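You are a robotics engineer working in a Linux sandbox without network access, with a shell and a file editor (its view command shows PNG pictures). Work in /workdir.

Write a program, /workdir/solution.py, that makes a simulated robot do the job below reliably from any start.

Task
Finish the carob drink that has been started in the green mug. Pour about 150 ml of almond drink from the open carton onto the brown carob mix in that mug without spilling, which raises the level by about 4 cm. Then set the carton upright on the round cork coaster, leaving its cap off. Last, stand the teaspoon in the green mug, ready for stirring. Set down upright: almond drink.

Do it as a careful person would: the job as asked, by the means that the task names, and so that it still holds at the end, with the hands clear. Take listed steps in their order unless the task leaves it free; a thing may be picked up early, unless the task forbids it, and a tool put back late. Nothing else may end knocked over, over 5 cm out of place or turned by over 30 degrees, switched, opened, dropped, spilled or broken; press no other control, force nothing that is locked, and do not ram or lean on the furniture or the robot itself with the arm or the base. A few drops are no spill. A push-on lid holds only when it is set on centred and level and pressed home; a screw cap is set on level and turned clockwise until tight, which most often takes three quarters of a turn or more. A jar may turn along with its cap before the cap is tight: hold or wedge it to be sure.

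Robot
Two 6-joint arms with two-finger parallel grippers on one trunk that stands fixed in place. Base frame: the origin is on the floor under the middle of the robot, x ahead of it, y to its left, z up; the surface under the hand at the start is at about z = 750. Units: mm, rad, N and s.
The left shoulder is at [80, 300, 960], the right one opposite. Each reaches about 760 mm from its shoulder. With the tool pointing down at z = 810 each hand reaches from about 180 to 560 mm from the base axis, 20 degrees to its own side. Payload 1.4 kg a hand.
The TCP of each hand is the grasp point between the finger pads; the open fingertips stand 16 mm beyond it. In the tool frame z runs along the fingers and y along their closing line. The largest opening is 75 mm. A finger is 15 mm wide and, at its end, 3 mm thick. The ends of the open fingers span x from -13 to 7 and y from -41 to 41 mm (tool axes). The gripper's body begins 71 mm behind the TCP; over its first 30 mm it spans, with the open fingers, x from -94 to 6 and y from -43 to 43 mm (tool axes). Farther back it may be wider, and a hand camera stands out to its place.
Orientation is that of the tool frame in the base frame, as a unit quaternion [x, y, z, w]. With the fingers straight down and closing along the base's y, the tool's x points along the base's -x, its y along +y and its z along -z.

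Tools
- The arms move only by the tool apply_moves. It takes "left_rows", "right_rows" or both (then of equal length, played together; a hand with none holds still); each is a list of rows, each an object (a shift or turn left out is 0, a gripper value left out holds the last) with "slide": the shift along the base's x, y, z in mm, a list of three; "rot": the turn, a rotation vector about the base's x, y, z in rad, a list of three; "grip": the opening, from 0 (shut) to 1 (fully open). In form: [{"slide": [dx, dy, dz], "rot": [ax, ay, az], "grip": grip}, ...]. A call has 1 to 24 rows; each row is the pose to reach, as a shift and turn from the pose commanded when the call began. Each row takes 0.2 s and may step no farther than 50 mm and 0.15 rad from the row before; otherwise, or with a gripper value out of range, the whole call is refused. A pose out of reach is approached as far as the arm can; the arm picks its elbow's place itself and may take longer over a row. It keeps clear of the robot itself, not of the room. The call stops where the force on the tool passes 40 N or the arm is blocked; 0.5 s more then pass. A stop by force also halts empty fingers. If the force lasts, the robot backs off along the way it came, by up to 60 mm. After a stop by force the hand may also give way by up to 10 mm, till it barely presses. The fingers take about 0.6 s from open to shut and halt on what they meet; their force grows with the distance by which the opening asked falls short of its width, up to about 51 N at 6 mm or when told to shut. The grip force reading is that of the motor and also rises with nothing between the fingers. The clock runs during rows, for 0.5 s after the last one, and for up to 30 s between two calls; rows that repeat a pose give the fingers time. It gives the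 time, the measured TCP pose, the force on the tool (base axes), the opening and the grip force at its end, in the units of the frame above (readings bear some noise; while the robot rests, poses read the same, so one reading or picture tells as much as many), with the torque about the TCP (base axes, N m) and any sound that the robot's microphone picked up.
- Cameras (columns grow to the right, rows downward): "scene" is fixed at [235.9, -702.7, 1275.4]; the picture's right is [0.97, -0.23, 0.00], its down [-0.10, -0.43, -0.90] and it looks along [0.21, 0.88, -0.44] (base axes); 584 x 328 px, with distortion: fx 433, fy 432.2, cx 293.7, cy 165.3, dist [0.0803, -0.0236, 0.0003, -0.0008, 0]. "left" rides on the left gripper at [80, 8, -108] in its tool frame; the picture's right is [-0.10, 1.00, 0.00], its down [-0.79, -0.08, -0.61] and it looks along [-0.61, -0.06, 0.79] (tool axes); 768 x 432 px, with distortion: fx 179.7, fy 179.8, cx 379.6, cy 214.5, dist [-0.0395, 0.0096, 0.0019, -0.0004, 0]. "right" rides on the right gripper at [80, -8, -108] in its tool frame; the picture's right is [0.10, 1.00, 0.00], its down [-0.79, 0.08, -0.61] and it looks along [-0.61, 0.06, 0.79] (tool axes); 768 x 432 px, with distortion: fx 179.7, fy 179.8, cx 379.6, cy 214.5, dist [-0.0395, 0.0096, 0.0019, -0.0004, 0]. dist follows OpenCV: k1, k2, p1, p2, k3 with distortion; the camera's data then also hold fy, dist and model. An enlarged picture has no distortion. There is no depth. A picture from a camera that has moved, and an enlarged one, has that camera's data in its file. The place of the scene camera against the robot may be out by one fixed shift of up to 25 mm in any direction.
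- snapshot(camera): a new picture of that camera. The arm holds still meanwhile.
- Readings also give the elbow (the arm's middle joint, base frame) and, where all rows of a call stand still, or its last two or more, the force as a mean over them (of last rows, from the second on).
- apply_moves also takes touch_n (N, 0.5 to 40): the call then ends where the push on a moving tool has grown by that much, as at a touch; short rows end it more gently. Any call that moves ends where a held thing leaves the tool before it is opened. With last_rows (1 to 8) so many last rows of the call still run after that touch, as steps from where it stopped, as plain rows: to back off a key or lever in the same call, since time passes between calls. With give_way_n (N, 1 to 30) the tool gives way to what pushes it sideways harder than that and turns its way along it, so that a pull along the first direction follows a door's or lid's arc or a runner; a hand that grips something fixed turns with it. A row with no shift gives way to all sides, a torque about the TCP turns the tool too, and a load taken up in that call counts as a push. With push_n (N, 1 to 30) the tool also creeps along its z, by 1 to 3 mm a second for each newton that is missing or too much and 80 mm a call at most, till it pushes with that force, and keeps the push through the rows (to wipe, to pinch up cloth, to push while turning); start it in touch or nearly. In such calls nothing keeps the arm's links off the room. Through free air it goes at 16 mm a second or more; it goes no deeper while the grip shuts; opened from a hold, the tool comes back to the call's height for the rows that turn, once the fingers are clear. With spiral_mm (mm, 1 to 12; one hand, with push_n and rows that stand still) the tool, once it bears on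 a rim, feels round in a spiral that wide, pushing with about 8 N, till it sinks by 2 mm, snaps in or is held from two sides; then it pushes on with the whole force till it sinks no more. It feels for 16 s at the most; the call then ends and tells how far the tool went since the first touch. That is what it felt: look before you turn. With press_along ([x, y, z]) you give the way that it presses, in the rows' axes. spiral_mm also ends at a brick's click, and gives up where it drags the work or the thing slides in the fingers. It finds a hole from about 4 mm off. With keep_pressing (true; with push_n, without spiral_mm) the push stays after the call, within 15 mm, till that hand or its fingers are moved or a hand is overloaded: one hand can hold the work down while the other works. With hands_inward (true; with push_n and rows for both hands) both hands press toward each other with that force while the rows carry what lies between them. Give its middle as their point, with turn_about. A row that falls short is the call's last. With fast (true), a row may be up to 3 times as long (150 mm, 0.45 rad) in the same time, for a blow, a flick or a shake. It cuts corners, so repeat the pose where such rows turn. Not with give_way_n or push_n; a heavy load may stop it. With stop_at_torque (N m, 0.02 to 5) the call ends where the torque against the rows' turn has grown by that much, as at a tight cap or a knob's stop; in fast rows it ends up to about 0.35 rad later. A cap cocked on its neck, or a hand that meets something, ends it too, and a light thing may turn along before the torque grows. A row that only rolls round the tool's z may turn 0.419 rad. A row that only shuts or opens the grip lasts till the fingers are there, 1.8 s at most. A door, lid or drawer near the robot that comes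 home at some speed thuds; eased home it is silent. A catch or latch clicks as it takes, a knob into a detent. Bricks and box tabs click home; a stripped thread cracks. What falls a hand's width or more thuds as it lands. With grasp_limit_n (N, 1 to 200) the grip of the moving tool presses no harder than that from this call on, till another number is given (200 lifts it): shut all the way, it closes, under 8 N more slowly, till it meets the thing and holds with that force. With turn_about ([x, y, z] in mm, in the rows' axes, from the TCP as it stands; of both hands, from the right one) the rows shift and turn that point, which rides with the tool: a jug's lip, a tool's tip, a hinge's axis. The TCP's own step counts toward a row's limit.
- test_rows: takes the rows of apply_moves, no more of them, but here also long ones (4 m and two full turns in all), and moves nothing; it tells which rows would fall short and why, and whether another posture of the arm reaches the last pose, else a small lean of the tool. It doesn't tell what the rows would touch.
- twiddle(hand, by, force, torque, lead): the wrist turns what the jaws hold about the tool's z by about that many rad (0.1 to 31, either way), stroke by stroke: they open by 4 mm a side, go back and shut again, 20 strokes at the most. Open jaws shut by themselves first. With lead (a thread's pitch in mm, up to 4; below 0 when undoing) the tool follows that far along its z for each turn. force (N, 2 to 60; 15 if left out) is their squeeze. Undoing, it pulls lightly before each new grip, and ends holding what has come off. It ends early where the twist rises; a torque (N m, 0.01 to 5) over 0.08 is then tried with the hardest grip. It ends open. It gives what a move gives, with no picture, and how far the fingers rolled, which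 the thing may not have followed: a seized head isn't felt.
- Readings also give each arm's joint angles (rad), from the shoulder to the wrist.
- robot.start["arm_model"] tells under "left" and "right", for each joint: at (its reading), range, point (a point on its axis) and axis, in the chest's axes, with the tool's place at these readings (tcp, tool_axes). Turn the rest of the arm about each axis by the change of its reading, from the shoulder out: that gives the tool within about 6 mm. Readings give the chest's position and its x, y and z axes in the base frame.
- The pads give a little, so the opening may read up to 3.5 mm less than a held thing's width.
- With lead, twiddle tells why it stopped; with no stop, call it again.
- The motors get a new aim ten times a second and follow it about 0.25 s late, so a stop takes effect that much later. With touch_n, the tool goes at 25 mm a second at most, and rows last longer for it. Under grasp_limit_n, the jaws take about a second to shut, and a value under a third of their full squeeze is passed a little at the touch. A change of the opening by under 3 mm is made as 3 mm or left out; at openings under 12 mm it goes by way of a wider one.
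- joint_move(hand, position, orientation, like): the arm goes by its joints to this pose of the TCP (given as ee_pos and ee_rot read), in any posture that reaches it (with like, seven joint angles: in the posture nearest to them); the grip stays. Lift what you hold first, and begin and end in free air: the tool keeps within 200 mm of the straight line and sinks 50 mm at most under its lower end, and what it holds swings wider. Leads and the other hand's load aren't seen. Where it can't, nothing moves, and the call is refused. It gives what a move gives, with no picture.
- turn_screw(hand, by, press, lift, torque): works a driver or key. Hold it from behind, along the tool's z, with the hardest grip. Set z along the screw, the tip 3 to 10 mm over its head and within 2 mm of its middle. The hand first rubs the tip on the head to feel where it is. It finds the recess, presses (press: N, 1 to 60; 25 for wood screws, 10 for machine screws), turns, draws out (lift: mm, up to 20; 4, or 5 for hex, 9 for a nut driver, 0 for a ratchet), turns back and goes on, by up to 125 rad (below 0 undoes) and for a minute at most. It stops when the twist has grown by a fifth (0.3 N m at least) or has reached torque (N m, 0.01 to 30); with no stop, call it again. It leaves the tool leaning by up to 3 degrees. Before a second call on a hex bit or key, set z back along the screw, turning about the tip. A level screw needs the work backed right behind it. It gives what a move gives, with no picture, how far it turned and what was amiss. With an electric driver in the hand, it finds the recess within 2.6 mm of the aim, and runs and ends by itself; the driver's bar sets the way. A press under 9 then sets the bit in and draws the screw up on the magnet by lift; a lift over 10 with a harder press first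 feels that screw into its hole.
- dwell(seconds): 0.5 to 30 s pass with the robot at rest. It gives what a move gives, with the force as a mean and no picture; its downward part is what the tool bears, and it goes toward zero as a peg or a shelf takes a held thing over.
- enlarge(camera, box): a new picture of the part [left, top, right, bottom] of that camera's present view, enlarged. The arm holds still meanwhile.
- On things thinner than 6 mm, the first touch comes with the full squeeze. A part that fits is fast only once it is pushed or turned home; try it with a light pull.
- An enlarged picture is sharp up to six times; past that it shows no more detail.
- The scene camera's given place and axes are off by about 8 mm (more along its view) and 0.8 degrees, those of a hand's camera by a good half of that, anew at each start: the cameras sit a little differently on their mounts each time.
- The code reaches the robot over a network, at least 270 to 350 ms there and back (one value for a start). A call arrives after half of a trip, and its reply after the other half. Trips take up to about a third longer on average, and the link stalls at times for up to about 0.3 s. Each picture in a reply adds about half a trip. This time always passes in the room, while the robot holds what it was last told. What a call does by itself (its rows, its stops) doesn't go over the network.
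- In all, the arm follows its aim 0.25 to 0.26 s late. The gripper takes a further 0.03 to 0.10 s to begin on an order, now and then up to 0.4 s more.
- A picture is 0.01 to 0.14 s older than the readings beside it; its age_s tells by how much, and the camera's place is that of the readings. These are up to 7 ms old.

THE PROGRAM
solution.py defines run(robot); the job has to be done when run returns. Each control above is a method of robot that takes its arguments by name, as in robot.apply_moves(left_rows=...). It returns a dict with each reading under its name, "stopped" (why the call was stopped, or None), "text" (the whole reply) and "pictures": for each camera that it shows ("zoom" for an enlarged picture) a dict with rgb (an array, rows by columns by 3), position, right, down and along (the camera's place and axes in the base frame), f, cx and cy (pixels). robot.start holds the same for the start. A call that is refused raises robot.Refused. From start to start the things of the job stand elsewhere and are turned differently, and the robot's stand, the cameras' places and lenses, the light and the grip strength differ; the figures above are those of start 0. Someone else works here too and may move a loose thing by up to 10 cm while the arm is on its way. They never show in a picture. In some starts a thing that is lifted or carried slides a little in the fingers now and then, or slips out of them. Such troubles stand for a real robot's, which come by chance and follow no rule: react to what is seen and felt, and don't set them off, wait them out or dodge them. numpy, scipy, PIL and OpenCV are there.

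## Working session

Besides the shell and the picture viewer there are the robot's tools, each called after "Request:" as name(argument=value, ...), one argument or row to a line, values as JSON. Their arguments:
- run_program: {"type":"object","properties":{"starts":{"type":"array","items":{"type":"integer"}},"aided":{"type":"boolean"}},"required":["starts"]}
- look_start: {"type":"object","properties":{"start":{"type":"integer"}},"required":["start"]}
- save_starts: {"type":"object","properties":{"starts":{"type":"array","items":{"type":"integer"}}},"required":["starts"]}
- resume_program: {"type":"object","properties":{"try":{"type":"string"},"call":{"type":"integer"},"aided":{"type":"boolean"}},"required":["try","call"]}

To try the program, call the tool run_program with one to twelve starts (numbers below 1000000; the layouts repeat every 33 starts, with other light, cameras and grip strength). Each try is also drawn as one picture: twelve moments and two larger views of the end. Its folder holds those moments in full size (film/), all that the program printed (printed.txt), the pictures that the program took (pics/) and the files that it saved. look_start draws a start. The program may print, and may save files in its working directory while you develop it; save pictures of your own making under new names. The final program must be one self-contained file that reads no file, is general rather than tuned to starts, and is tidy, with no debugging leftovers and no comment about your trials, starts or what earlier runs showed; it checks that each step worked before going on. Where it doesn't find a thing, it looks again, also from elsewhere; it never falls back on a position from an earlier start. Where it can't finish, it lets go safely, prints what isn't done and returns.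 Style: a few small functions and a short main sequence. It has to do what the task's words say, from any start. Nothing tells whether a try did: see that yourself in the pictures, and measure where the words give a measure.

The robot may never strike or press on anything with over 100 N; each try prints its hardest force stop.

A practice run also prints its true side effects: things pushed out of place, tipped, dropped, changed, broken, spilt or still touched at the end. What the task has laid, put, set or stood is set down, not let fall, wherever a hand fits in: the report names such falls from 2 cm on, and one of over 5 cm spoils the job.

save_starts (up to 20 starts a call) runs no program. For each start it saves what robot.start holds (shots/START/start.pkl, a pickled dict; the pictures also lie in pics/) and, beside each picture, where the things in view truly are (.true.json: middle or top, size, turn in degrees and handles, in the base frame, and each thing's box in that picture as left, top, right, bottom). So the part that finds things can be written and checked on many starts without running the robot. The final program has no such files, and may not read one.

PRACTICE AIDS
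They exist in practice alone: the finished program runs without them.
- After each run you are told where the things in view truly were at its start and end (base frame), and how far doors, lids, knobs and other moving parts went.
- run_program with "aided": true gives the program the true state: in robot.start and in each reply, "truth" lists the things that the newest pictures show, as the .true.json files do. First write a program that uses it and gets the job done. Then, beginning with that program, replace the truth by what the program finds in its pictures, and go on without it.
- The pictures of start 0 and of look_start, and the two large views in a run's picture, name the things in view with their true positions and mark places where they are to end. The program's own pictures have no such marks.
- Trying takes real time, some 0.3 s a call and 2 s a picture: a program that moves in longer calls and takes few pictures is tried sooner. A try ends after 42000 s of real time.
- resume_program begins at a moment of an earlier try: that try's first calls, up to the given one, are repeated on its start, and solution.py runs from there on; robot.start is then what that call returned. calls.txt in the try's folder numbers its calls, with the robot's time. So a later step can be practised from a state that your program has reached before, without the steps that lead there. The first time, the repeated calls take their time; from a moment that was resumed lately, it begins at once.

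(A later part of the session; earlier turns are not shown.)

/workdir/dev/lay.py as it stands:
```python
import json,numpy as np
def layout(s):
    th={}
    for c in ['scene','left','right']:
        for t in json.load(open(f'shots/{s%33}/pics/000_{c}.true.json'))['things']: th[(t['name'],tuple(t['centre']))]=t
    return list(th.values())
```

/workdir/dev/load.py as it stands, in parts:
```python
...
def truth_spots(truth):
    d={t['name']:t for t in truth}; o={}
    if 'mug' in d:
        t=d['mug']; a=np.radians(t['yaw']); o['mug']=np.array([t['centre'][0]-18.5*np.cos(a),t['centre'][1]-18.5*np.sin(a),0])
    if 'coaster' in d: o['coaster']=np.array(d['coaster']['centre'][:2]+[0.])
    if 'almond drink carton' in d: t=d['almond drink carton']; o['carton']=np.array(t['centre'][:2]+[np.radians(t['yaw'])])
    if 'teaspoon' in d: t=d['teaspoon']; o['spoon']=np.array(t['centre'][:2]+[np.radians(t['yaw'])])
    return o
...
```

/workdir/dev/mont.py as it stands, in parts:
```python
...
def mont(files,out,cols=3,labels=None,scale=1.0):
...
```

```bash
cd /workdir; cat dev/harness.py dev/xlib.py dev/x3.py dev/load.py dev/show.py
```

```text
import pickle, types
np.set_printoptions(precision=1, suppress=True, linewidth=200)
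class Rec:
    def __init__(s, robot):
        s._r = robot; s.start = robot.start; s.Refused = robot.Refused; s.log = [('start', {}, robot.start)]; s.truth = {}; s._t(robot.start)
    def _t(s, r):
        for t in r.get('truth') or []: s.truth[t['name']] = t
    def __getattr__(s, n):
        def f(**kw):
            r = getattr(s._r, n)(**kw); s.log.append((n, kw, r)); s._t(r)
            if r.get('stopped'): print('!!', len(s.log) - 1, 'stopped', r['stopped'])
            for k in r:
                if 'reach' in k or 'short' in k or 'sound' in k or 'hear' in k: print('!!', len(s.log) - 1, k, r[k])
            return r
        return f
    def save(s): pickle.dump(s.log, open('log.pkl', 'wb'))
def keep(arms, scene):
    pickle.dump(dict(arms={a.name: dict(error=a.error, home=a.home, white=a.white, mount=a.mount, lens=a.lens, load=a.load, load_point=a.load_point) for a in arms}, stands=scene.stands), open('state.pkl', 'wb'))
def restore(robot, path):
    st = pickle.load(open(path, 'rb')); arms = []
    for n in SIDE:
        a = Arm.__new__(Arm); a.robot, a.name, a.side, a.readings, a.tips = robot, n, SIDE[n], dict(robot.start), None
        a.load, a.load_point = 0.0, np.zeros(3); a.__dict__.update(st['arms'][n]); arms.append(a)
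    scene = Scene(arms); scene.stands = st['stands']
    return arms, scene
def run(robot):
    r = Rec(robot)
    try: main(r)
    finally: r.save()
SURVEY={'left':[[-0.15,-0.08,1.18,1.4,-0.2,0.3],[0.7,-0.1,0.95,1.4,1.1,-1.4],[-0.28,-0.3,1.3,1.1,0.24,-1.5],[-0.6,-0.19,1.15,1.3,-0.82,0.96]],
 'right':[[0.41,0.06,1.07,1.4,-0.2,0.3],[0.93,-0.08,0.95,1.35,0.76,-0.83],[0.47,-0.15,1.0,1.3,-0.27,1.6],[0.0,0.1,0.95,1.2,-0.85,1.5]]}
AREA=np.array([(280,-160,750),(280,-160,850),(280,400,750),(280,400,950),(760,-100,750),(760,320,750),(680,320,950)])
def survey(robot):
    arms=[Arm(robot,n) for n in SIDE]; L,R=arms; views=[]
    for a in arms:
        T=a.pose(); x,y=T[:2,3]
        a.move(pose([x,y,940],T[:3,:3]),pose([x-10,y,1070],pointing(np.arctan2(y-300*a.side,x-60),1.0)))
    L.swing(np.array([0.4,-0.08,1.18,1.4,0,0]))
    for a in (R,L):
        f=[]
        for i,q in enumerate(SURVEY[a.name]):
            a.swing(np.array(q)); views.append(a.look(AREA))
            if i in(0,3): f.append(a.look(box=[290,160,470,260]))
        a.tips=find_fingertips(f)
        if a is R: a.swing(np.array([-0.2,-0.08,1.18,1.4,0,0]))
    scene=Scene(arms); scene.calibrate(views)
    return arms,scene
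def box(c,r): return np.array(c)+np.array(list(itertools.product(*[(-x,x) for x in r])))
def gaze(arm,eye,target,tilt=0.55):
    d=np.array(target,float)-eye; R=pointing(np.arctan2(d[1],d[0]),np.arctan2(-d[2],np.hypot(d[0],d[1]))+0.66-tilt)
    return pose(eye-R@arm.mount[:3,3],R)
def tr(robot,n='almond drink carton'):
    t=robot.truth[n]; return t['centre'],t['yaw'],t['tilt'],{k:v for k,v in t.items() if k not in('name','centre','yaw','tilt','size','handles')}
def lattice(xs,ys,zs): return np.array(list(itertools.product(xs,ys,zs)),float)
CARTON_POINTS=lattice(np.linspace(-45,45,7),[-30,30],np.linspace(0,191,14))
HAND_POINTS=np.vstack([lattice(np.linspace(-94,10,7),[-58,58],[-58]),lattice(np.linspace(-94,6,5),[-45,45],[-75,-100]),lattice([-40,7],[-45,45],[-20]),lattice([65,95],[-10,25],[-122,-94])])
def pour_pose(mug,G,heading,gamma,tilt,back=15,gap=12):
    u=np.array([np.cos(gamma),-np.sin(gamma),0]); R=turn('z',heading)@matrix(np.cross(UP,u)*tilt)
    lip=np.r_[mug[:2],0]-back*turn('z',heading)@u
    C=pose(lip-R@(u*SPOUT_RADIUS+SPOUT_TOP*UP),R)
    P=np.vstack([place(C,CARTON_POINTS),place(C@G,HAND_POINTS)])
    r=np.linalg.norm(P[:,:2]-mug[:2],axis=1)
    floor=np.interp(r,[50,62,88,100],[MUG_TOP+gap,MUG_TOP+gap-8,MUG_TOP+gap-12,TABLE+35])
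    return pose([0,0,(floor-P[:,2]).max()])@C
def watch(arm,target,azim,others,dist=330,elev=56):
    opts=[]
    for da,de,dd,tilt,pan,roll in itertools.product((0,-20,20,-40,40,-60,60),(0,-5,6),(0,-50,50,100),(0.3,0.55,0.7),(0,-0.45,0.45,-0.9,0.9),(0,-0.6,0.6)):
        opts.append((abs(da)/40+abs(de)/10+abs(dd)/80+0.5*abs(pan)+abs(tilt-0.55)+0.3*abs(roll),da,de,dd,tilt,pan,roll))
    for c,da,de,dd,tilt,pan,roll in sorted(opts):
        e=(elev+de)*DEG; eye=target+(dist+dd)*(np.cos(e)*ring(np.array(azim+da*DEG))+np.sin(e)*UP)
        R=pointing(azim+da*DEG+np.pi,e,roll)@turn('x',pan)@turn('y',0.66-tilt)
        T=pose(eye-R@arm.mount[:3,3],R); m=arm.margin(T)
        if m>0.08 and gap(body(arm.side,arm.solve(T)),others)>50: return c,T,(da,de,dd,tilt,pan,roll,m)
def main(robot):
    (L,R),scene=restore(robot,'/workdir/runs/007_start27/state.pkl')
    x,y,a=scene.spot('carton'); C=standing(x,y,wrap(a,np.pi)); G=pose([33-45,0,191-72],pointing(0,20*DEG))
    R.swing(np.array([0,-0.08,1.18,1.4,0,0]))
    L.move(C@G); L.move(C@G)
    print(L.grip(0,grasp_limit_n=24),L.read('gripper_force'))
    T=L.pose(); G=np.linalg.inv(C)@T; q0=L.joints(); L.load_point=place(np.linalg.inv(G),[0,0,80])
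    L.play([q0]*3+[L.solve(pose([0,0,z])@T) for z in(8,20)],load=8.5); print(L.pose()[:3,3]-T[:3,3],np.degrees(rotvec(L.pose()[:3,:3]@T[:3,:3].T)))
    mug=scene.spot('mug'); g=72*DEG
    h=max(np.arange(-120,80,5)*DEG,key=lambda h:min(L.margin(pour_pose(mug,G,h,g,t*DEG)@G,9) for t in(92,65,40)))
    L.move(pose([0,0,130])@T,step=20)
    qs=[L.solve(pour_pose(mug,G,h,g,t*DEG)@G) for t in(25,45,65,90)]
    w=watch(R,np.r_[mug[:2],MUG_TOP-20],h-g,np.vstack([body(1,x) for q in qs for x in(q,L.aim(q,9))])); print(w[2]); R.swing(R.solve(w[1]))
    def rep(C):
        E=L.pose()@np.linalg.inv(G); R.look(box(np.r_[mug[:2],850],[50,50,70])); t=tr(robot); lip=[11*np.cos(g),-11*np.sin(g),203]
        print('lip err',place(E,lip)-place(C,lip),'tilt',np.degrees(np.arccos([C[2,2],E[2,2]])),L.read('grip_width'),'| truth-est',t[0]-place(E,[0,0,101.5]),t[1],t[2],list(tr(robot,'mug')[3].items())[1:])
    for t in (30,45,52,56,60,62,64,66,68,70,72,74,76,78,60,30):
        C=pour_pose(mug,G,h,g,t*DEG); st=L.move(C@G,step=15,angle=0.03 if t>50 else 0.08); rep(C)
        if st: break
        if t==45: keep([L,R],scene); pickle.dump((G,h),open('G.pkl','wb'))
    L.look(box=[0,0,768,432]); R.look(box(np.r_[mug[:2],830],[42,42,20]))
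import glob,pickle,sys,types,numpy as np
sys.path.insert(0,'/workdir/dev')
def source(extra=''): return ''.join(open(f).read() for f in sorted(glob.glob('/workdir/src/[a-y]_*.py')))+extra
S=types.ModuleType('S'); exec(compile(source(),'solution','exec'),S.__dict__)
from lay import layout
def truth_spots(truth):
    d={t['name']:t for t in truth}; o={}
    if 'mug' in d:
        t=d['mug']; a=np.radians(t['yaw']); o['mug']=np.array([t['centre'][0]-18.5*np.cos(a),t['centre'][1]-18.5*np.sin(a),0])
    if 'coaster' in d: o['coaster']=np.array(d['coaster']['centre'][:2]+[0.])
    if 'almond drink carton' in d: t=d['almond drink carton']; o['carton']=np.array(t['centre'][:2]+[np.radians(t['yaw'])])
    if 'teaspoon' in d: t=d['teaspoon']; o['spoon']=np.array(t['centre'][:2]+[np.radians(t['yaw'])])
    return o
def old_views(run):
    s=int(run.split('start')[1]); log=pickle.load(open(run+'/log.pkl','rb'))
    st=pickle.load(open(f'/workdir/shots/{s%33}/start.pkl','rb')); rb=types.SimpleNamespace(start=st)
    arms={h:S.Arm(rb,h) for h in S.SIDE}; V=[]; tr={}
    for e in log:
        a=arms[e['cam']]; a.readings.update(e['r']); v=S.View(a,e['pic']); v.tag=e['tag']; V.append(v)
        for t in e['truth'] or []: tr[t['name']]=t
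    return arms,V,truth_spots(tr.values())
def arms_from(state,start):
    st=pickle.load(open(state,'rb')); arms={}
    for n in S.SIDE:
        a=S.Arm.__new__(S.Arm); a.name,a.side,a.readings,a.tips,a.load,a.load_point=n,S.SIDE[n],dict(start),None,0,np.zeros(3); a.__dict__.update(st['arms'][n]); arms[n]=a
    return arms,st['stands']
def replay(run,state):
    log=pickle.load(open(run+'/log.pkl','rb')); arms,stands=arms_from(state,log[0][2]); V={}; clock=0
    for i,(n,kw,r) in enumerate(log):
        clock=r.get('clock',clock)
        for a in arms.values(): a.readings.update({k:v for k,v in r.items() if k!='pictures'})
        if n=='enlarge' and kw['camera'] in arms:
            v=V[i]=S.View(arms[kw['camera']],r['pictures']['zoom']); v.clock=clock; v.truth=r.get('truth'); v.joints={h:a.joints() for h,a in arms.items()}
    return arms,stands,V
def plot(series,path='/workdir/dev/m.png',size=(500,1200)):
    import cv2
    im=np.full(size+(3,),255,np.uint8); X=np.concatenate([s[0] for s in series]); Y=np.concatenate([s[1] for s in series]); x0,x1,y0,y1=X.min(),X.max(),np.nanmin(Y),np.nanmax(Y)
    f=lambda x,y:np.c_[40+(x-x0)/(x1-x0)*(size[1]-60),size[0]-25-(y-y0)/(y1-y0)*(size[0]-40)].astype(np.int32)
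    for x in np.linspace(x0,x1,11): p=f(np.array([x]),np.array([y0]))[0]; cv2.line(im,(p[0],0),tuple(p),(220,220,220)); cv2.putText(im,f'{x:.3g}',(p[0]-10,size[0]-8),0,0.4,(0,0,0))
    for y in np.linspace(y0,y1,6): p=f(np.array([x0]),np.array([y]))[0]; cv2.line(im,(size[1],p[1]),tuple(p),(220,220,220)); cv2.putText(im,f'{y:.3g}',(0,p[1]),0,0.4,(0,0,0))
    for k,(x,y) in enumerate(series):
        c=cv2.applyColorMap(np.uint8([[255*k/max(len(series)-1,1)]]),cv2.COLORMAP_JET)[0,0]*0.8; ok=~np.isnan(y); cv2.polylines(im,[f(x[ok],y[ok])],False,c.tolist(),1,cv2.LINE_AA)
    if path: cv2.imwrite(path,im)
    return im
def world(s):
    st=pickle.load(open(f'/workdir/shots/{s%33}/start.pkl','rb')); rb=types.SimpleNamespace(start=st,Refused=Exception); L,R=S.Arm(rb,'left'),S.Arm(rb,'right')
    sc=S.Scene([L,R]); o=truth_spots(layout(s)); sc.stands=[(n,o[n]) for n in('mug','coaster','carton')]
    return L,R,sc,o
import sys,pickle; sys.path.insert(0,'/workdir/dev')
from mont import mont
log=pickle.load(open(sys.argv[1]+'/log.pkl','rb'))
P=[(i,list(r['pictures'].values())[0]['rgb'][...,::-1].copy()) for i,(n,kw,r) in enumerate(log) if i and r.get('pictures')]
sel=eval('P'+sys.argv[2]) if sys.argv[2][0]=='[' else [p for p in P if p[0] in eval('['+sys.argv[2]+']')]
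mont([p[1] for p in sel],'/workdir/dev/m.png',int(sys.argv[3]) if len(sys.argv)>3 else 3,[p[0] for p in sel],float(sys.argv[4]) if len(sys.argv)>4 else 0.7)
```

View /workdir/start0/pics/000_scene.png

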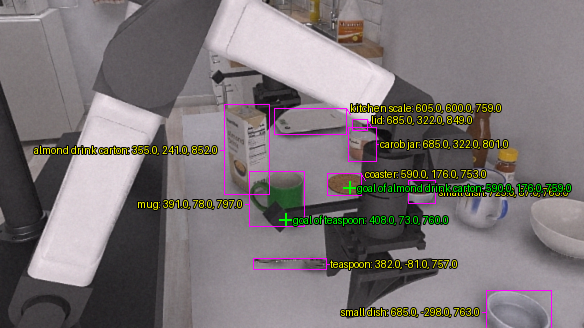

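```bash
cd /workdir; cat dev/lay.py dev/mont.py dev/x2.py dev/x1.py; python3 -c "
import sys; sys.path.insert(0,'dev')
from load import *
np.set_printoptions(precision=0,suppress=True,linewidth=200)
for s in range(33):
    o=truth_spots(layout(s)); d={t['name']:t for t in layout(s)}
    print(s,'cart',o['carton'][:2],round(np.degrees(o['carton'][2])),'mug',o['mug'][:2],d['mug']['yaw'],'coast',o['coaster'][:2],'spoon',o['spoon'][:2],round(np.degrees(o['spoon'][2])),[ (k[:3],np.array(t['centre'][:2])) for k,t in d.items() if k not in('mug','coaster','almond drink carton','teaspoon')])
print(layout(0))
"
```

```text
import json,numpy as np
def layout(s):
    th={}
    for c in ['scene','left','right']:
        for t in json.load(open(f'shots/{s%33}/pics/000_{c}.true.json'))['things']: th[(t['name'],tuple(t['centre']))]=t
    return list(th.values())
import cv2,numpy as np,sys
def mont(files,out,cols=3,labels=None,scale=1.0):
    ims=[cv2.imread(f) if isinstance(f,str) else f.copy() for f in files]
    ims=[cv2.resize(i,None,fx=scale,fy=scale,interpolation=cv2.INTER_AREA if scale<1 else cv2.INTER_CUBIC) if scale!=1 else i for i in ims]
    h=max(i.shape[0] for i in ims); w=max(i.shape[1] for i in ims)
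    rows=(len(ims)+cols-1)//cols
    M=np.zeros((rows*h,cols*w,3),np.uint8)
    for k,i in enumerate(ims):
        if labels: cv2.putText(i,str(labels[k]),(4,16),0,0.55,(0,255,255),2)
        M[k//cols*h:k//cols*h+i.shape[0],k%cols*w:k%cols*w+i.shape[1]]=i
    cv2.imwrite(out,M)
if __name__=='__main__':
    out=sys.argv[1]; cols=int(sys.argv[2]); sc=float(sys.argv[3]); fs=sys.argv[4:]
    mont(fs,out,cols,[f.split('/')[-1][:-4] for f in fs],sc)
def main(robot):
    (L,R),scene=restore(robot,'/workdir/runs/007_start27/state.pkl')
    print(L.grip(0,grasp_limit_n=200),L.read('gripper_force'))
    x,y,a=scene.spot('carton'); C=standing(x,y,wrap(a,np.pi)); T=L.pose(); G=np.linalg.inv(C)@T; q0=L.joints()
    L.load_point=place(np.linalg.inv(G),[0,0,75])
    R.swing(np.array([0,-0.08,1.18,1.4,0,0]))
    for W in (4,6,8,10,12):
        L.play([q0,q0],load=W); d=L.pose()[:3,3]-T[:3,3]; print(W,d,np.degrees(L.joints()-q0),L.read('force'))
        if d[2]>4: break
    def rep(C):
        E=L.pose()@np.linalg.inv(G); L.look(box=[0,0,768,432]); t=tr(robot)
        print('err',E[:3,3]-C[:3,3],np.degrees(rotvec(E[:3,:3]@C[:3,:3].T)),'F',L.read('force'),L.read('grip_width'),'| truth-est',t[0]-place(E,[0,0,101.5]),t[1],t[2])
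    for p,yaw,roll in [((x,y,880),-10,0),((x,y,880),-10,0),((550,250,900),0,0),((600,150,880),-20,0),((500,150,900),-60,0),((500,150,900),-60,25),((480,300,900),40,-25),((450,200,950),-10,30),((450,200,950),-10,0),((620,300,870),0,0),((x,y,880),-10,0)]:
        C=pose(p,turn('z',yaw*DEG))@pose([0,0,100],turn('x',roll*DEG))@pose([0,0,-100])
        if L.margin(C@G)<0.05: print('skip',p); continue
        L.move(C@G,step=25,angle=0.08); rep(C)
    keep([L,R],scene); pickle.dump(G,open('G.pkl','wb'))
SURVEY={'left':[[-0.15,-0.08,1.18,1.4,-0.2,0.3],[0.7,-0.1,0.95,1.4,1.1,-1.4],[-0.28,-0.3,1.3,1.1,0.24,-1.5],[-0.6,-0.19,1.15,1.3,-0.82,0.96]],
 'right':[[0.41,0.06,1.07,1.4,-0.2,0.3],[0.93,-0.08,0.95,1.35,0.76,-0.83],[0.47,-0.15,1.0,1.3,-0.27,1.6],[0.0,0.1,0.95,1.2,-0.85,1.5]]}
AREA=np.array([(280,-160,750),(280,-160,850),(280,400,750),(280,400,950),(760,-100,750),(760,320,750),(680,320,950)])
def survey(robot):
    arms=[Arm(robot,n) for n in SIDE]; L,R=arms; views=[]
    for a in arms:
        T=a.pose(); x,y=T[:2,3]
        a.move(pose([x,y,940],T[:3,:3]),pose([x-10,y,1070],pointing(np.arctan2(y-300*a.side,x-60),1.0)))
    L.swing(np.array([0.4,-0.08,1.18,1.4,0,0]))
    for a in (R,L):
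        f=[]
        for i,q in enumerate(SURVEY[a.name]):
            a.swing(np.array(q)); views.append(a.look(AREA))
            if i in(0,3): f.append(a.look(box=[290,160,470,260]))
        a.tips=find_fingertips(f)
        if a is R: a.swing(np.array([-0.2,-0.08,1.18,1.4,0,0]))
    scene=Scene(arms); scene.calibrate(views)
    return arms,scene
def box(c,r): return np.array(c)+np.array(list(itertools.product(*[(-x,x) for x in r])))
def gaze(arm,eye,target,tilt=0.55):
    d=np.array(target,float)-eye; R=pointing(np.arctan2(d[1],d[0]),np.arctan2(-d[2],np.hypot(d[0],d[1]))+0.66-tilt)
    return pose(eye-R@arm.mount[:3,3],R)
def tr(robot,n='almond drink carton'):
    t=robot.truth[n]; return t['centre'],t['yaw'],t['tilt'],{k:v for k,v in t.items() if k not in('name','centre','yaw','tilt','size','handles')}
def main(robot):
    (L,R),scene=survey(robot)
    print([(n,s) for n,s in scene.stands],L.tips is not None,R.tips is not None)
    x,y,a=scene.spot('carton'); a=wrap(a,np.pi); G=pose([38-45,0,191-78],pointing(0,12*DEG))
    T=standing(x,y,a)@G; H=pose([0,0,220])@T
    L.swing(L.solve(H)); v=L.look(box([x,y,850],[70,70,110])); print(scene.note(v,'carton',15)); scene.adjust()
    x,y,a=scene.spot('carton'); a=wrap(a,np.pi); print(x,y,np.degrees(a),tr(robot)); T=standing(x,y,a)@G
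    R.swing(R.solve(gaze(R,np.array([400,-150,1000]),[x,y,870])))
    for dz in (150,100,100,0,0):
        L.move(pose([0,0,dz])@T); print(dz,L.pose()[:3,3]-T[:3,3],np.degrees(rotvec(L.pose()[:3,:3]@T[:3,:3].T)),L.read('force')); L.look(box=[0,0,768,432])
    R.look(box([x,y,870],[120,120,130])); keep([L,R],scene)
    print(L.grip(0,grasp_limit_n=15),L.read('gripper_force')); R.look(box([x,y,870],[120,120,130])); print(tr(robot)); L.look(box=[0,0,768,432])
    L.move(pose([0,0,50])@T); print(L.pose()[:3,3]-T[:3,3],np.degrees(rotvec(L.pose()[:3,:3]@T[:3,:3].T)),L.read('force'),L.read('grip_width')); R.look(box([x,y,870],[120,120,130])); print(tr(robot)); L.look(box=[0,0,768,432])
0 cart [355. 241.] -67 mug [409.  72.] 162.0 coast [590. 176.] spoon [382. -81.] -23 [('lid', array([685., 322.])), ('kit', array([522., 541.])), ('car', array([685., 322.])), ('nap', array([ 611., -476.])), ('sma', array([725.,  87.])), ('kit', array([605., 600.]))]
1 cart [458. 281.] 74 mug [451.  -4.] -81.0 coast [587.  56.] spoon [ 406. -255.] -28 [('lid', array([735., 279.])), ('kit', array([572., 491.])), ('sma', array([ 735., -341.])), ('nap', array([ 661., -526.])), ('car', array([735., 279.])), ('kit', array([655., 550.]))]
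2 cart [446. 139.] 154 mug [597.  11.] 152.0 coast [605. 177.] spoon [ 327. -186.] 31 [('lid', array([685., 309.])), ('kit', array([522., 441.])), ('car', array([685., 309.])), ('kit', array([605., 500.])), ('sma', array([725.,  73.])), ('nap', array([ 611., -576.]))]
3 cart [396. 209.] -100 mug [455. -33.] -113.0 coast [660.  38.] spoon [ 601. -215.] 77 [('lid', array([735., 300.])), ('kit', array([572., 491.])), ('car', array([735., 300.])), ('kit', array([655., 550.])), ('sma', array([775.,  65.])), ('nap', array([ 661., -526.]))]
4 cart [483. 290.] 126 mug [409.   6.] -97.0 coast [450. 131.] spoon [ 250. -225.] 164 [('lid', array([635., 275.])), ('sma', array([ 635., -345.])), ('kit', array([472., 491.])), ('nap', array([ 561., -526.])), ('car', array([635., 275.])), ('kit', array([555., 550.])), ('pai', array([750., -98.]))]
5 cart [386. 223.] -44 mug [398.  -7.] 71.0 coast [550.  53.] spoon [ 316. -190.] -131 [('lid', array([850., 441.])), ('car', array([635., 286.])), ('kit', array([472., 491.])), ('sma', array([675.,  51.])), ('kit', array([555., 550.])), ('nap', array([ 561., -526.])), ('alm', array([850., 441.])), ('syr', array([875., 131.])), ('syr', array([875., 131.]))]
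6 cart [448. 259.] -5 mug [458.  76.] 93.0 coast [590. 229.] spoon [ 349. -109.] 53 [('lid', array([635., 344.])), ('kit', array([472., 541.])), ('sma', array([ 635., -276.])), ('nap', array([ 561., -476.])), ('kit', array([555., 600.])), ('car', array([635., 344.]))]
7 cart [432. 343.] 77 mug [396.  76.] 78.0 coast [535. 215.] spoon [504. -77.] -123 [('sma', array([ 635., -250.])), ('kit', array([472., 491.])), ('lid', array([635., 370.])), ('nap', array([ 561., -526.])), ('kit', array([555., 550.]))]
8 cart [363. 113.] 120 mug [527. -14.] 93.0 coast [526. 279.] spoon [ 359. -100.] 44 [('lid', array([675., 275.])), ('kit', array([472., 441.])), ('kit', array([555., 500.])), ('car', array([675., 275.])), ('sma', array([715.,  40.])), ('nap', array([ 561., -576.]))]
9 cart [357. 206.] -50 mug [562.  -4.] -88.0 coast [595. 118.] spoon [ 347. -174.] -138 [('lid', array([726., 325.])), ('kit', array([522., 491.])), ('nap', array([ 611., -526.])), ('car', array([726., 325.])), ('kit', array([605., 550.])), ('sma', array([766.,  90.]))]
10 cart [459. 189.] 131 mug [472. -49.] 115.0 coast [696.   8.] spoon [ 430. -168.] 30 [('lid', array([777., 225.])), ('kit', array([672., 391.])), ('car', array([777., 225.])), ('kit', array([755., 450.])), ('sma', array([ 777., -395.]))]
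11 cart [558. 241.] -98 mug [486.  55.] 74.0 coast [623.  84.] spoon [332. -94.] -164 [('lid', array([719., 325.])), ('kit', array([522., 491.])), ('nap', array([ 611., -526.])), ('car', array([719., 325.])), ('sma', array([759.,  90.])), ('kit', array([605., 550.]))]
12 cart [581. 238.] -152 mug [479.  43.] 53.0 coast [700. 221.] spoon [ 538. -241.] -20 [('lid', array([785., 336.])), ('kit', array([622., 541.])), ('nap', array([ 711., -476.])), ('car', array([785., 336.])), ('sma', array([ 785., -284.])), ('kit', array([705., 600.]))]
13 cart [474. 227.] -115 mug [439. -75.] 71.0 coast [539.  85.] spoon [ 524. -231.] -137 [('lid', array([685., 233.])), ('sma', array([ 685., -387.])), ('nap', array([ 611., -576.])), ('kit', array([605., 500.])), ('car', array([685., 233.])), ('pai', array([ 800., -140.]))]
14 cart [370. 220.] 133 mug [572.   7.] -145.0 coast [549. 241.] spoon [ 515. -173.] -144 [('lid', array([900., 465.])), ('kit', array([522., 441.])), ('car', array([685., 310.])), ('kit', array([605., 500.])), ('sma', array([725.,  75.])), ('nap', array([ 611., -576.])), ('alm', array([900., 465.]))]
15 cart [440. 304.] 149 mug [482.  38.] 97.0 coast [594. 186.] spoon [492. -98.] -164 [('lid', array([672., 375.])), ('kit', array([472., 541.])), ('nap', array([ 561., -476.])), ('kit', array([555., 600.])), ('sma', array([ 672., -245.])), ('car', array([672., 375.]))]
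16 cart [350. 161.] -37 mug [390.  40.] -75.0 coast [598. 157.] spoon [ 450. -149.] 90 [('lid', array([676., 325.])), ('kit', array([472., 491.])), ('car', array([676., 325.])), ('sma', array([716.,  90.])), ('nap', array([ 561., -526.])), ('kit', array([555., 550.]))]
17 cart [399. 154.] -27 mug [498.   6.] -117.0 coast [431. 290.] spoon [ 618. -223.] -45 [('lid', array([581., 623.])), ('kit', array([340., 398.])), ('car', array([538., 361.])), ('kit', array([357., 499.])), ('sma', array([732., 223.])), ('alm', array([581., 623.])), ('syr', array([817., 421.])), ('syr', array([817., 421.]))]
18 cart [386. 211.] -136 mug [426.  26.] 10.0 coast [652. 221.] spoon [ 604. -133.] 37 [('lid', array([735., 367.])), ('car', array([735., 367.])), ('nap', array([ 661., -426.])), ('kit', array([572., 591.])), ('sma', array([ 735., -253.])), ('kit', array([655., 650.]))]
19 cart [399. 209.] 21 mug [487.  29.] 151.0 coast [538. 203.] spoon [277. -59.] 105 [('lid', array([840., 530.])), ('car', array([625., 375.])), ('nap', array([ 511., -476.])), ('sma', array([ 625., -245.])), ('kit', array([422., 541.])), ('kit', array([505., 600.])), ('syr', array([865., 220.])), ('syr', array([865., 220.])), ('pai', array([740.,   2.]))]
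20 cart [458. 291.] -76 mug [397. 152.] -130.0 coast [643. 265.] spoon [ 447. -176.] -123 [('lid', array([669., 375.])), ('nap', array([ 561., -476.])), ('sma', array([ 669., -245.])), ('kit', array([472., 541.])), ('car', array([669., 375.])), ('kit', array([555., 600.]))]
21 cart [461. 271.] 159 mug [413.  25.] 45.0 coast [592. 109.] spoon [ 313. -229.] -146 [('lid', array([685., 326.])), ('nap', array([ 611., -476.])), ('sma', array([ 685., -294.])), ('car', array([685., 326.])), ('kit', array([605., 600.]))]
22 cart [413. 233.] -25 mug [396. -12.] 69.0 coast [595. 213.] spoon [ 485. -257.] 131 [('lid', array([721., 275.])), ('kit', array([522., 441.])), ('car', array([721., 275.])), ('kit', array([605., 500.])), ('sma', array([760.,  40.])), ('nap', array([ 611., -576.]))]
23 cart [416. 268.] -147 mug [545.   2.] 89.0 coast [572. 192.] spoon [ 340. -144.] 70 [('lid', array([869., 480.])), ('car', array([654., 325.])), ('kit', array([522., 491.])), ('sma', array([694.,  90.])), ('kit', array([605., 550.])), ('nap', array([ 611., -526.])), ('alm', array([869., 480.])), ('syr', array([894., 170.])), ('syr', array([894., 170.]))]
24 cart [447. 139.] 59 mug [585. -39.] 3.0 coast [588.  72.] spoon [428. -51.] 105 [('lid', array([685., 264.])), ('kit', array([522., 491.])), ('car', array([685., 264.])), ('sma', array([725.,  29.])), ('nap', array([ 611., -526.])), ('kit', array([605., 550.]))]
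25 cart [483. 217.] 152 mug [387.  58.] 107.0 coast [544.  47.] spoon [ 491. -199.] -156 [('lid', array([635., 286.])), ('sma', array([ 635., -334.])), ('kit', array([472., 491.])), ('nap', array([ 561., -526.])), ('car', array([635., 286.])), ('kit', array([555., 550.])), ('pai', array([750., -87.]))]
26 cart [396. 131.] 69 mug [468.  16.] 175.0 coast [544. 218.] spoon [ 370. -293.] 7 [('lid', array([685., 238.])), ('kit', array([522., 441.])), ('car', array([685., 238.])), ('kit', array([605., 500.])), ('sma', array([ 685., -382.])), ('nap', array([ 611., -576.])), ('pai', array([ 800., -135.]))]
27 cart [476. 183.] -10 mug [507.  15.] 102.0 coast [609. 192.] spoon [ 526. -219.] 7 [('lid', array([724., 325.])), ('kit', array([522., 491.])), ('nap', array([ 611., -526.])), ('car', array([724., 325.])), ('sma', array([764.,  90.])), ('kit', array([605., 550.]))]
28 cart [518. 119.] -37 mug [513.   0.] -69.0 coast [659. 103.] spoon [ 355. -156.] 148 [('lid', array([748., 275.])), ('car', array([748., 275.])), ('sma', array([ 748., -345.])), ('kit', array([705., 500.])), ('nap', array([ 711., -576.]))]
29 cart [346. 130.] 60 mug [436. -46.] -126.0 coast [436. 228.] spoon [ 495. -199.] 33 [('lid', array([819., 345.])), ('car', array([462., 356.])), ('kit', array([270., 398.])), ('kit', array([286., 499.])), ('sma', array([655., 217.])), ('alm', array([504., 617.])), ('syr', array([741., 416.])), ('syr', array([741., 416.])), ('pai', array([807., 173.]))]
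30 cart [375. 194.] 103 mug [438.  39.] 135.0 coast [571. 156.] spoon [344. -85.] -161 [('lid', array([900., 501.])), ('kit', array([522., 441.])), ('car', array([685., 346.])), ('kit', array([605., 500.])), ('sma', array([725., 111.])), ('nap', array([ 611., -576.])), ('syr', array([925., 191.])), ('syr', array([925., 191.])), ('pai', array([800., -27.]))]
31 cart [408. 381.] 68 mug [367. 140.] -179.0 coast [446. 260.] spoon [ 345. -164.] 76 [('sma', array([ 531., -245.])), ('kit', array([422., 541.])), ('lid', array([531., 375.])), ('nap', array([ 511., -476.])), ('kit', array([505., 600.])), ('tea', array([ 716., -285.])), ('ban', array([ 716., -460.])), ('sid', array([ 716., -460.])), ('car', array([531., 375.])), ('pai', array([646.,   2.])), ('cer', array([ 751., -110.]))]
32 cart [624. 138.] -97 mug [ 466. -115.] 86.0 coast [617. -39.] spoon [ 580. -230.] 121 [('lid', array([735., 185.])), ('kit', array([572., 391.])), ('kit', array([655., 450.])), ('car', array([735., 185.])), ('sma', array([ 735., -435.])), ('nap', array([ 661., -626.]))]
[{'name': 'almond drink carton', 'centre': [355.0, 241.0, 852.0], 'size': [90.0, 61.0, 203.0], 'yaw': -67.0, 'tilt': 0, 'foot_top_z': [750.0, 953.0], 'box': [722, 111, 964, 233]}, {'name': 'mug', 'centre': [391.0, 78.0, 797.0], 'size': [116.0, 78.0, 95.0], 'yaw': 162.0, 'tilt': 0, 'foot_top_z': [750.0, 845.0], 'handles': [[340.0, 95.0, 805.0]], 'box': [589, 140, 837, 254]}, {'name': 'coaster', 'centre': [590.0, 176.0, 753.0], 'size': [100.0, 100.0, 6.0], 'yaw': 122.0, 'tilt': 0, 'foot_top_z': [750.0, 756.0], 'box': [562, 249, 619, 280]}, {'name': 'teaspoon', 'centre': [382.0, -81.0, 757.0], 'size': [140.0, 29.0, 14.0], 'yaw': -23.0, 'tilt': 0, 'foot_top_z': [750.0, 764.0], 'handles': [[364.0, -74.0, 757.0]], 'box': [497, 107, 590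, 201]}, {'name': 'lid', 'centre': [400.0, 420.0, 755.0], 'size': [27.0, 27.0, 11.0], 'yaw': -90.0, 'tilt': 0, 'foot_top_z': [750.0, 761.0]}, {'name': 'lid', 'centre': [685.0, 322.0, 849.0], 'size': [61.0, 61.0, 15.0], 'yaw': -75.0, 'tilt': 0, 'foot_top_z': [841.0, 856.0], 'box': [638, 326, 696, 350]}, {'name': 'kitchen scale tare button', 'centre': [522.0, 541.0, 769.0], 'handles': [[522.0, 541.0, 771.0]], 'moves': 'slides', 'axis': [0.0, 0.0, -1.0], 'now': -0.0, 'shut_open': [0.0, 2.0], 'box': [837, 266, 875, 275]}, {'name': 'carob jar', 'centre': [685.0, 322.0, 801.0], 'size': [72.0, 72.0, 103.0], 'yaw': -75.0, 'tilt': 0, 'foot_top_z': [750.0, 853.0], 'box': [595, 284, 680, 338]}, {'name': 'napkin', 'centre': [611.0, -476.0, 752.0], 'corners': [[688.0, -407.0, 752.0], [539.0, -391.0, 751.0], [536.0, -549.0, 760.0], [679.0, -557.0, 752.0]], 'top_z': 761.0, 'own_corners': [[539.0, -391.0, 751.0], [536.0, -403.0, 752.0], [544.0, -400.0, 753.0], [546.0, -399.0, 755.0]], 'lies_open': 0.27, 'box': [231, 219, 296, 265]}, {'name': 'small dish', 'centre': [685.0, -298.0, 763.0], 'size': [85.0, 85.0, 26.0], 'yaw': -90.0, 'tilt': 0, 'foot_top_z': [750.0, 776.0], 'box': [352, 268, 389, 298]}, {'name': 'kitchen scale', 'centre': [605.0, 600.0, 759.0], 'size': [170.0, 220.0, 18.0], 'yaw': -87.0, 'tilt': 0, 'foot_top_z': [750.0, 768.0], 'box': [681, 252, 969, 339]}, {'name': 'small dish', 'centre': [725.0, 87.0, 763.0], 'size': [85.0, 85.0, 26.0], 'yaw': -90.0, 'tilt': 0, 'foot_top_z': [750.0, 776.0], 'box': [501, 287, 541, 313]}]
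```

```bash
cd /workdir; cat dev/survey.py; python3 -c "
import sys; sys.path.insert(0,'dev')
from load import *
from mont import mont
import cv2
ims=[];lab=[]
for s in (33,34,35,36):
    log=pickle.load(open(f'runs/006_start{s}/log.pkl','rb'))
    print([(e['cam'],e['tag'],e['pic']['rgb'].shape) for e in log])
    for e in log:
        if 'spoon' in e['tag']: ims.append(e['pic']['rgb'][...,::-1].copy()); lab.append(f'{s} '+e['tag'])
mont(ims,'dev/m.png',4,lab,0.6)
"
```

```text
import sys; sys.path.insert(0,'dev')
from ov import *
from lay import layout
O=[things(layout(s)) for s in range(33)]
pts=np.array([o['mug'] for o in O]+[o['mug']-[0,0,95] for o in O]+[o['coaster'] for o in O]+[[*o['carton'][:2],941] for o in O])
HANDP=np.array([[0,41,16],[0,-41,16],[6,75,-60],[6,-75,-60],[-94,75,-60],[-94,-75,-60],[95,0,-108],[-44,0,-166]])
rng=np.random.default_rng(0)
def ev(h,q):
    T,J=fk(h,q,True); P=np.r_[HANDP@T[:3,:3].T+T[:3,3],np.array(J[2:])]
    if P[:,2].min()<1020 or (P[:,1]*SIDE[h]).min()<70 or P[:,0].min()<120 or P[:,0].max()>650 or (P[:,1]*SIDE[h]).max()>560: return -1
    C=T@CAMT[h]; Y=(pts-C[:3,3])@C[:3,:3]; 
    if Y[:,2].min()<30: return -1
    u,v=(Y[:,:2]/Y[:,2:]).T; r=np.linalg.norm(Y,axis=1); m=50/Y[:,2]
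    vis=(abs(u)+m<1.9)&(v-m>-1.15)&(v+m<1.1)&((v+m<-0.15)|(abs(u)-m>np.minimum(0.95,0.4+v+m)))
    steep=(C[2,3]-pts[:,2])/r
    return (vis*(np.clip(steep,0,0.7)+0.5)).mean()/1.2
for h in SIDE:
    for name,q5,q6 in [('0',(-.2,.2),(-.3,.3)),('r+',(-.3,.3),(1.0,1.7)),('r-',(-.3,.3),(-1.7,-1.0)),('y+',(.7,1.2),(-1.9,1.9)),('y-',(-1.2,-.7),(-1.9,1.9))]:
        lo=np.array([-1.2,-0.6,0.6,-0.5,q5[0],q6[0]]); hi=np.array([1.2,1.0,2.3,1.42,q5[1],q6[1]])
        Q=rng.uniform(lo,hi,(3000,6)); s=[ev(h,q) for q in Q]; q=Q[np.argmax(s)]; b=max(s)
        for i in range(1500):
            n=np.clip(q+rng.normal(0,0.08,6),lo,hi); e=ev(h,n)
            if e>b: q,b=n,e
        T=fk(h,q); print(h,name,f'{b:.2f}',np.round(q,2).tolist(),'tcp',np.round(T[:3,3]),'cam',np.round((T@CAMT[h])[:3,3]))
[('left', 'survey', (435, 768, 3)), ('left', 'fingers', (435, 768, 3)), ('left', 'survey', (435, 768, 3)), ('left', 'survey', (435, 768, 3)), ('left', 'survey', (435, 768, 3)), ('right', 'survey', (435, 768, 3)), ('right', 'fingers', (435, 768, 3)), ('right', 'survey', (435, 768, 3)), ('right', 'survey', (435, 768, 3)), ('right', 'survey', (435, 768, 3)), ('right', 'spoons', (435, 768, 3)), ('right', 'spoon', (435, 768, 3))]
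[('left', 'survey', (435, 768, 3)), ('left', 'fingers', (435, 768, 3)), ('left', 'survey', (435, 768, 3)), ('left', 'survey', (435, 768, 3)), ('left', 'survey', (435, 768, 3)), ('right', 'survey', (435, 768, 3)), ('right', 'fingers', (435, 768, 3)), ('right', 'survey', (435, 768, 3)), ('right', 'survey', (435, 768, 3)), ('right', 'survey', (435, 768, 3)), ('right', 'spoons', (435, 768, 3)), ('right', 'spoon', (435, 768, 3))]
[('left', 'survey', (435, 768, 3)), ('left', 'fingers', (435, 768, 3)), ('left', 'survey', (435, 768, 3)), ('left', 'survey', (435, 768, 3)), ('left', 'survey', (435, 768, 3)), ('right', 'survey', (435, 768, 3)), ('right', 'fingers', (435, 768, 3)), ('right', 'survey', (435, 768, 3)), ('right', 'survey', (435, 768, 3)), ('right', 'survey', (435, 768, 3)), ('right', 'spoons', (435, 768, 3)), ('right', 'spoon', (435, 768, 3))]
[('left', 'survey', (435, 768, 3)), ('left', 'fingers', (435, 768, 3)), ('left', 'survey', (435, 768, 3)), ('left', 'survey', (435, 768, 3)), ('left', 'survey', (435, 768, 3)), ('right', 'survey', (435, 768, 3)), ('right', 'fingers', (435, 768, 3)), ('right', 'survey', (435, 768, 3)), ('right', 'survey', (435, 768, 3)), ('right', 'survey', (435, 768, 3)), ('right', 'spoons', (435, 768, 3)), ('right', 'spoon', (435, 768, 3))]
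```

View /workdir/dev/m.png

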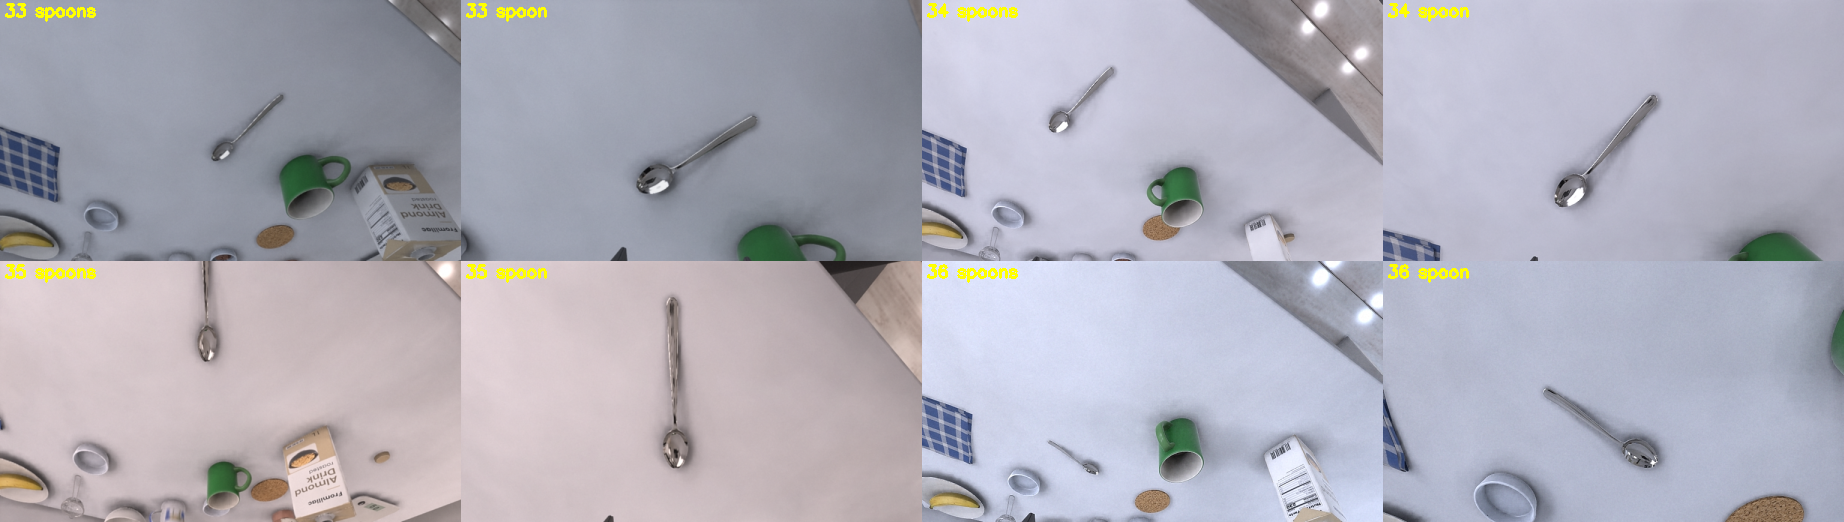

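```bash
cd /workdir; python3 dev/show.py runs/007_start27 "[12:]" 3 0.8; python3 -c "
import pickle
log=pickle.load(open('runs/007_start27/log.pkl','rb'))
for i,(n,kw,r) in enumerate(log[24:],24): print(i,n,kw.get('camera'),r.get('left_ee_pos'))
print(log[30][2].keys()); print(log[29][2]['text'])"
```

```text
24 enlarge left None
25 apply_moves None [464.8, 182.9, 1085.6]
26 enlarge left None
27 apply_moves None [464.8, 183.2, 1085.2]
28 apply_moves None [467.3, 183.4, 1024.8]
29 enlarge left None
30 apply_moves None [467.5, 181.4, 968.1]
31 enlarge left None
32 apply_moves None [467.8, 183.2, 965.3]
33 enlarge left None
34 apply_moves None [469.9, 184.6, 860.9]
35 enlarge left None
36 apply_moves None [469.6, 184.5, 861.0]
37 enlarge left None
38 enlarge right None
39 apply_moves None [469.2, 183.1, 862.5]
40 enlarge right None
41 enlarge left None
42 apply_moves None [450.5, 188.7, 868.3]
43 enlarge right None
44 enlarge left None
dict_keys(['stopped', 'text', 'clock', 'left_ee_pos', 'left_ee_rot', 'left_force', 'left_wrist_torque', 'left_grip_width', 'left_gripper_force', 'left_joint angles', 'left_elbow', 'right_ee_pos', 'right_ee_rot', 'right_force', 'right_wrist_torque', 'right_grip_width', 'right_gripper_force', 'right_joint angles', 'right_elbow', "left joints allow a turn about the tool's z of", 'chest position', 'chest axes', 'truth', 'pictures'])
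0.97 times; it has an f, cx and cy of its own
```

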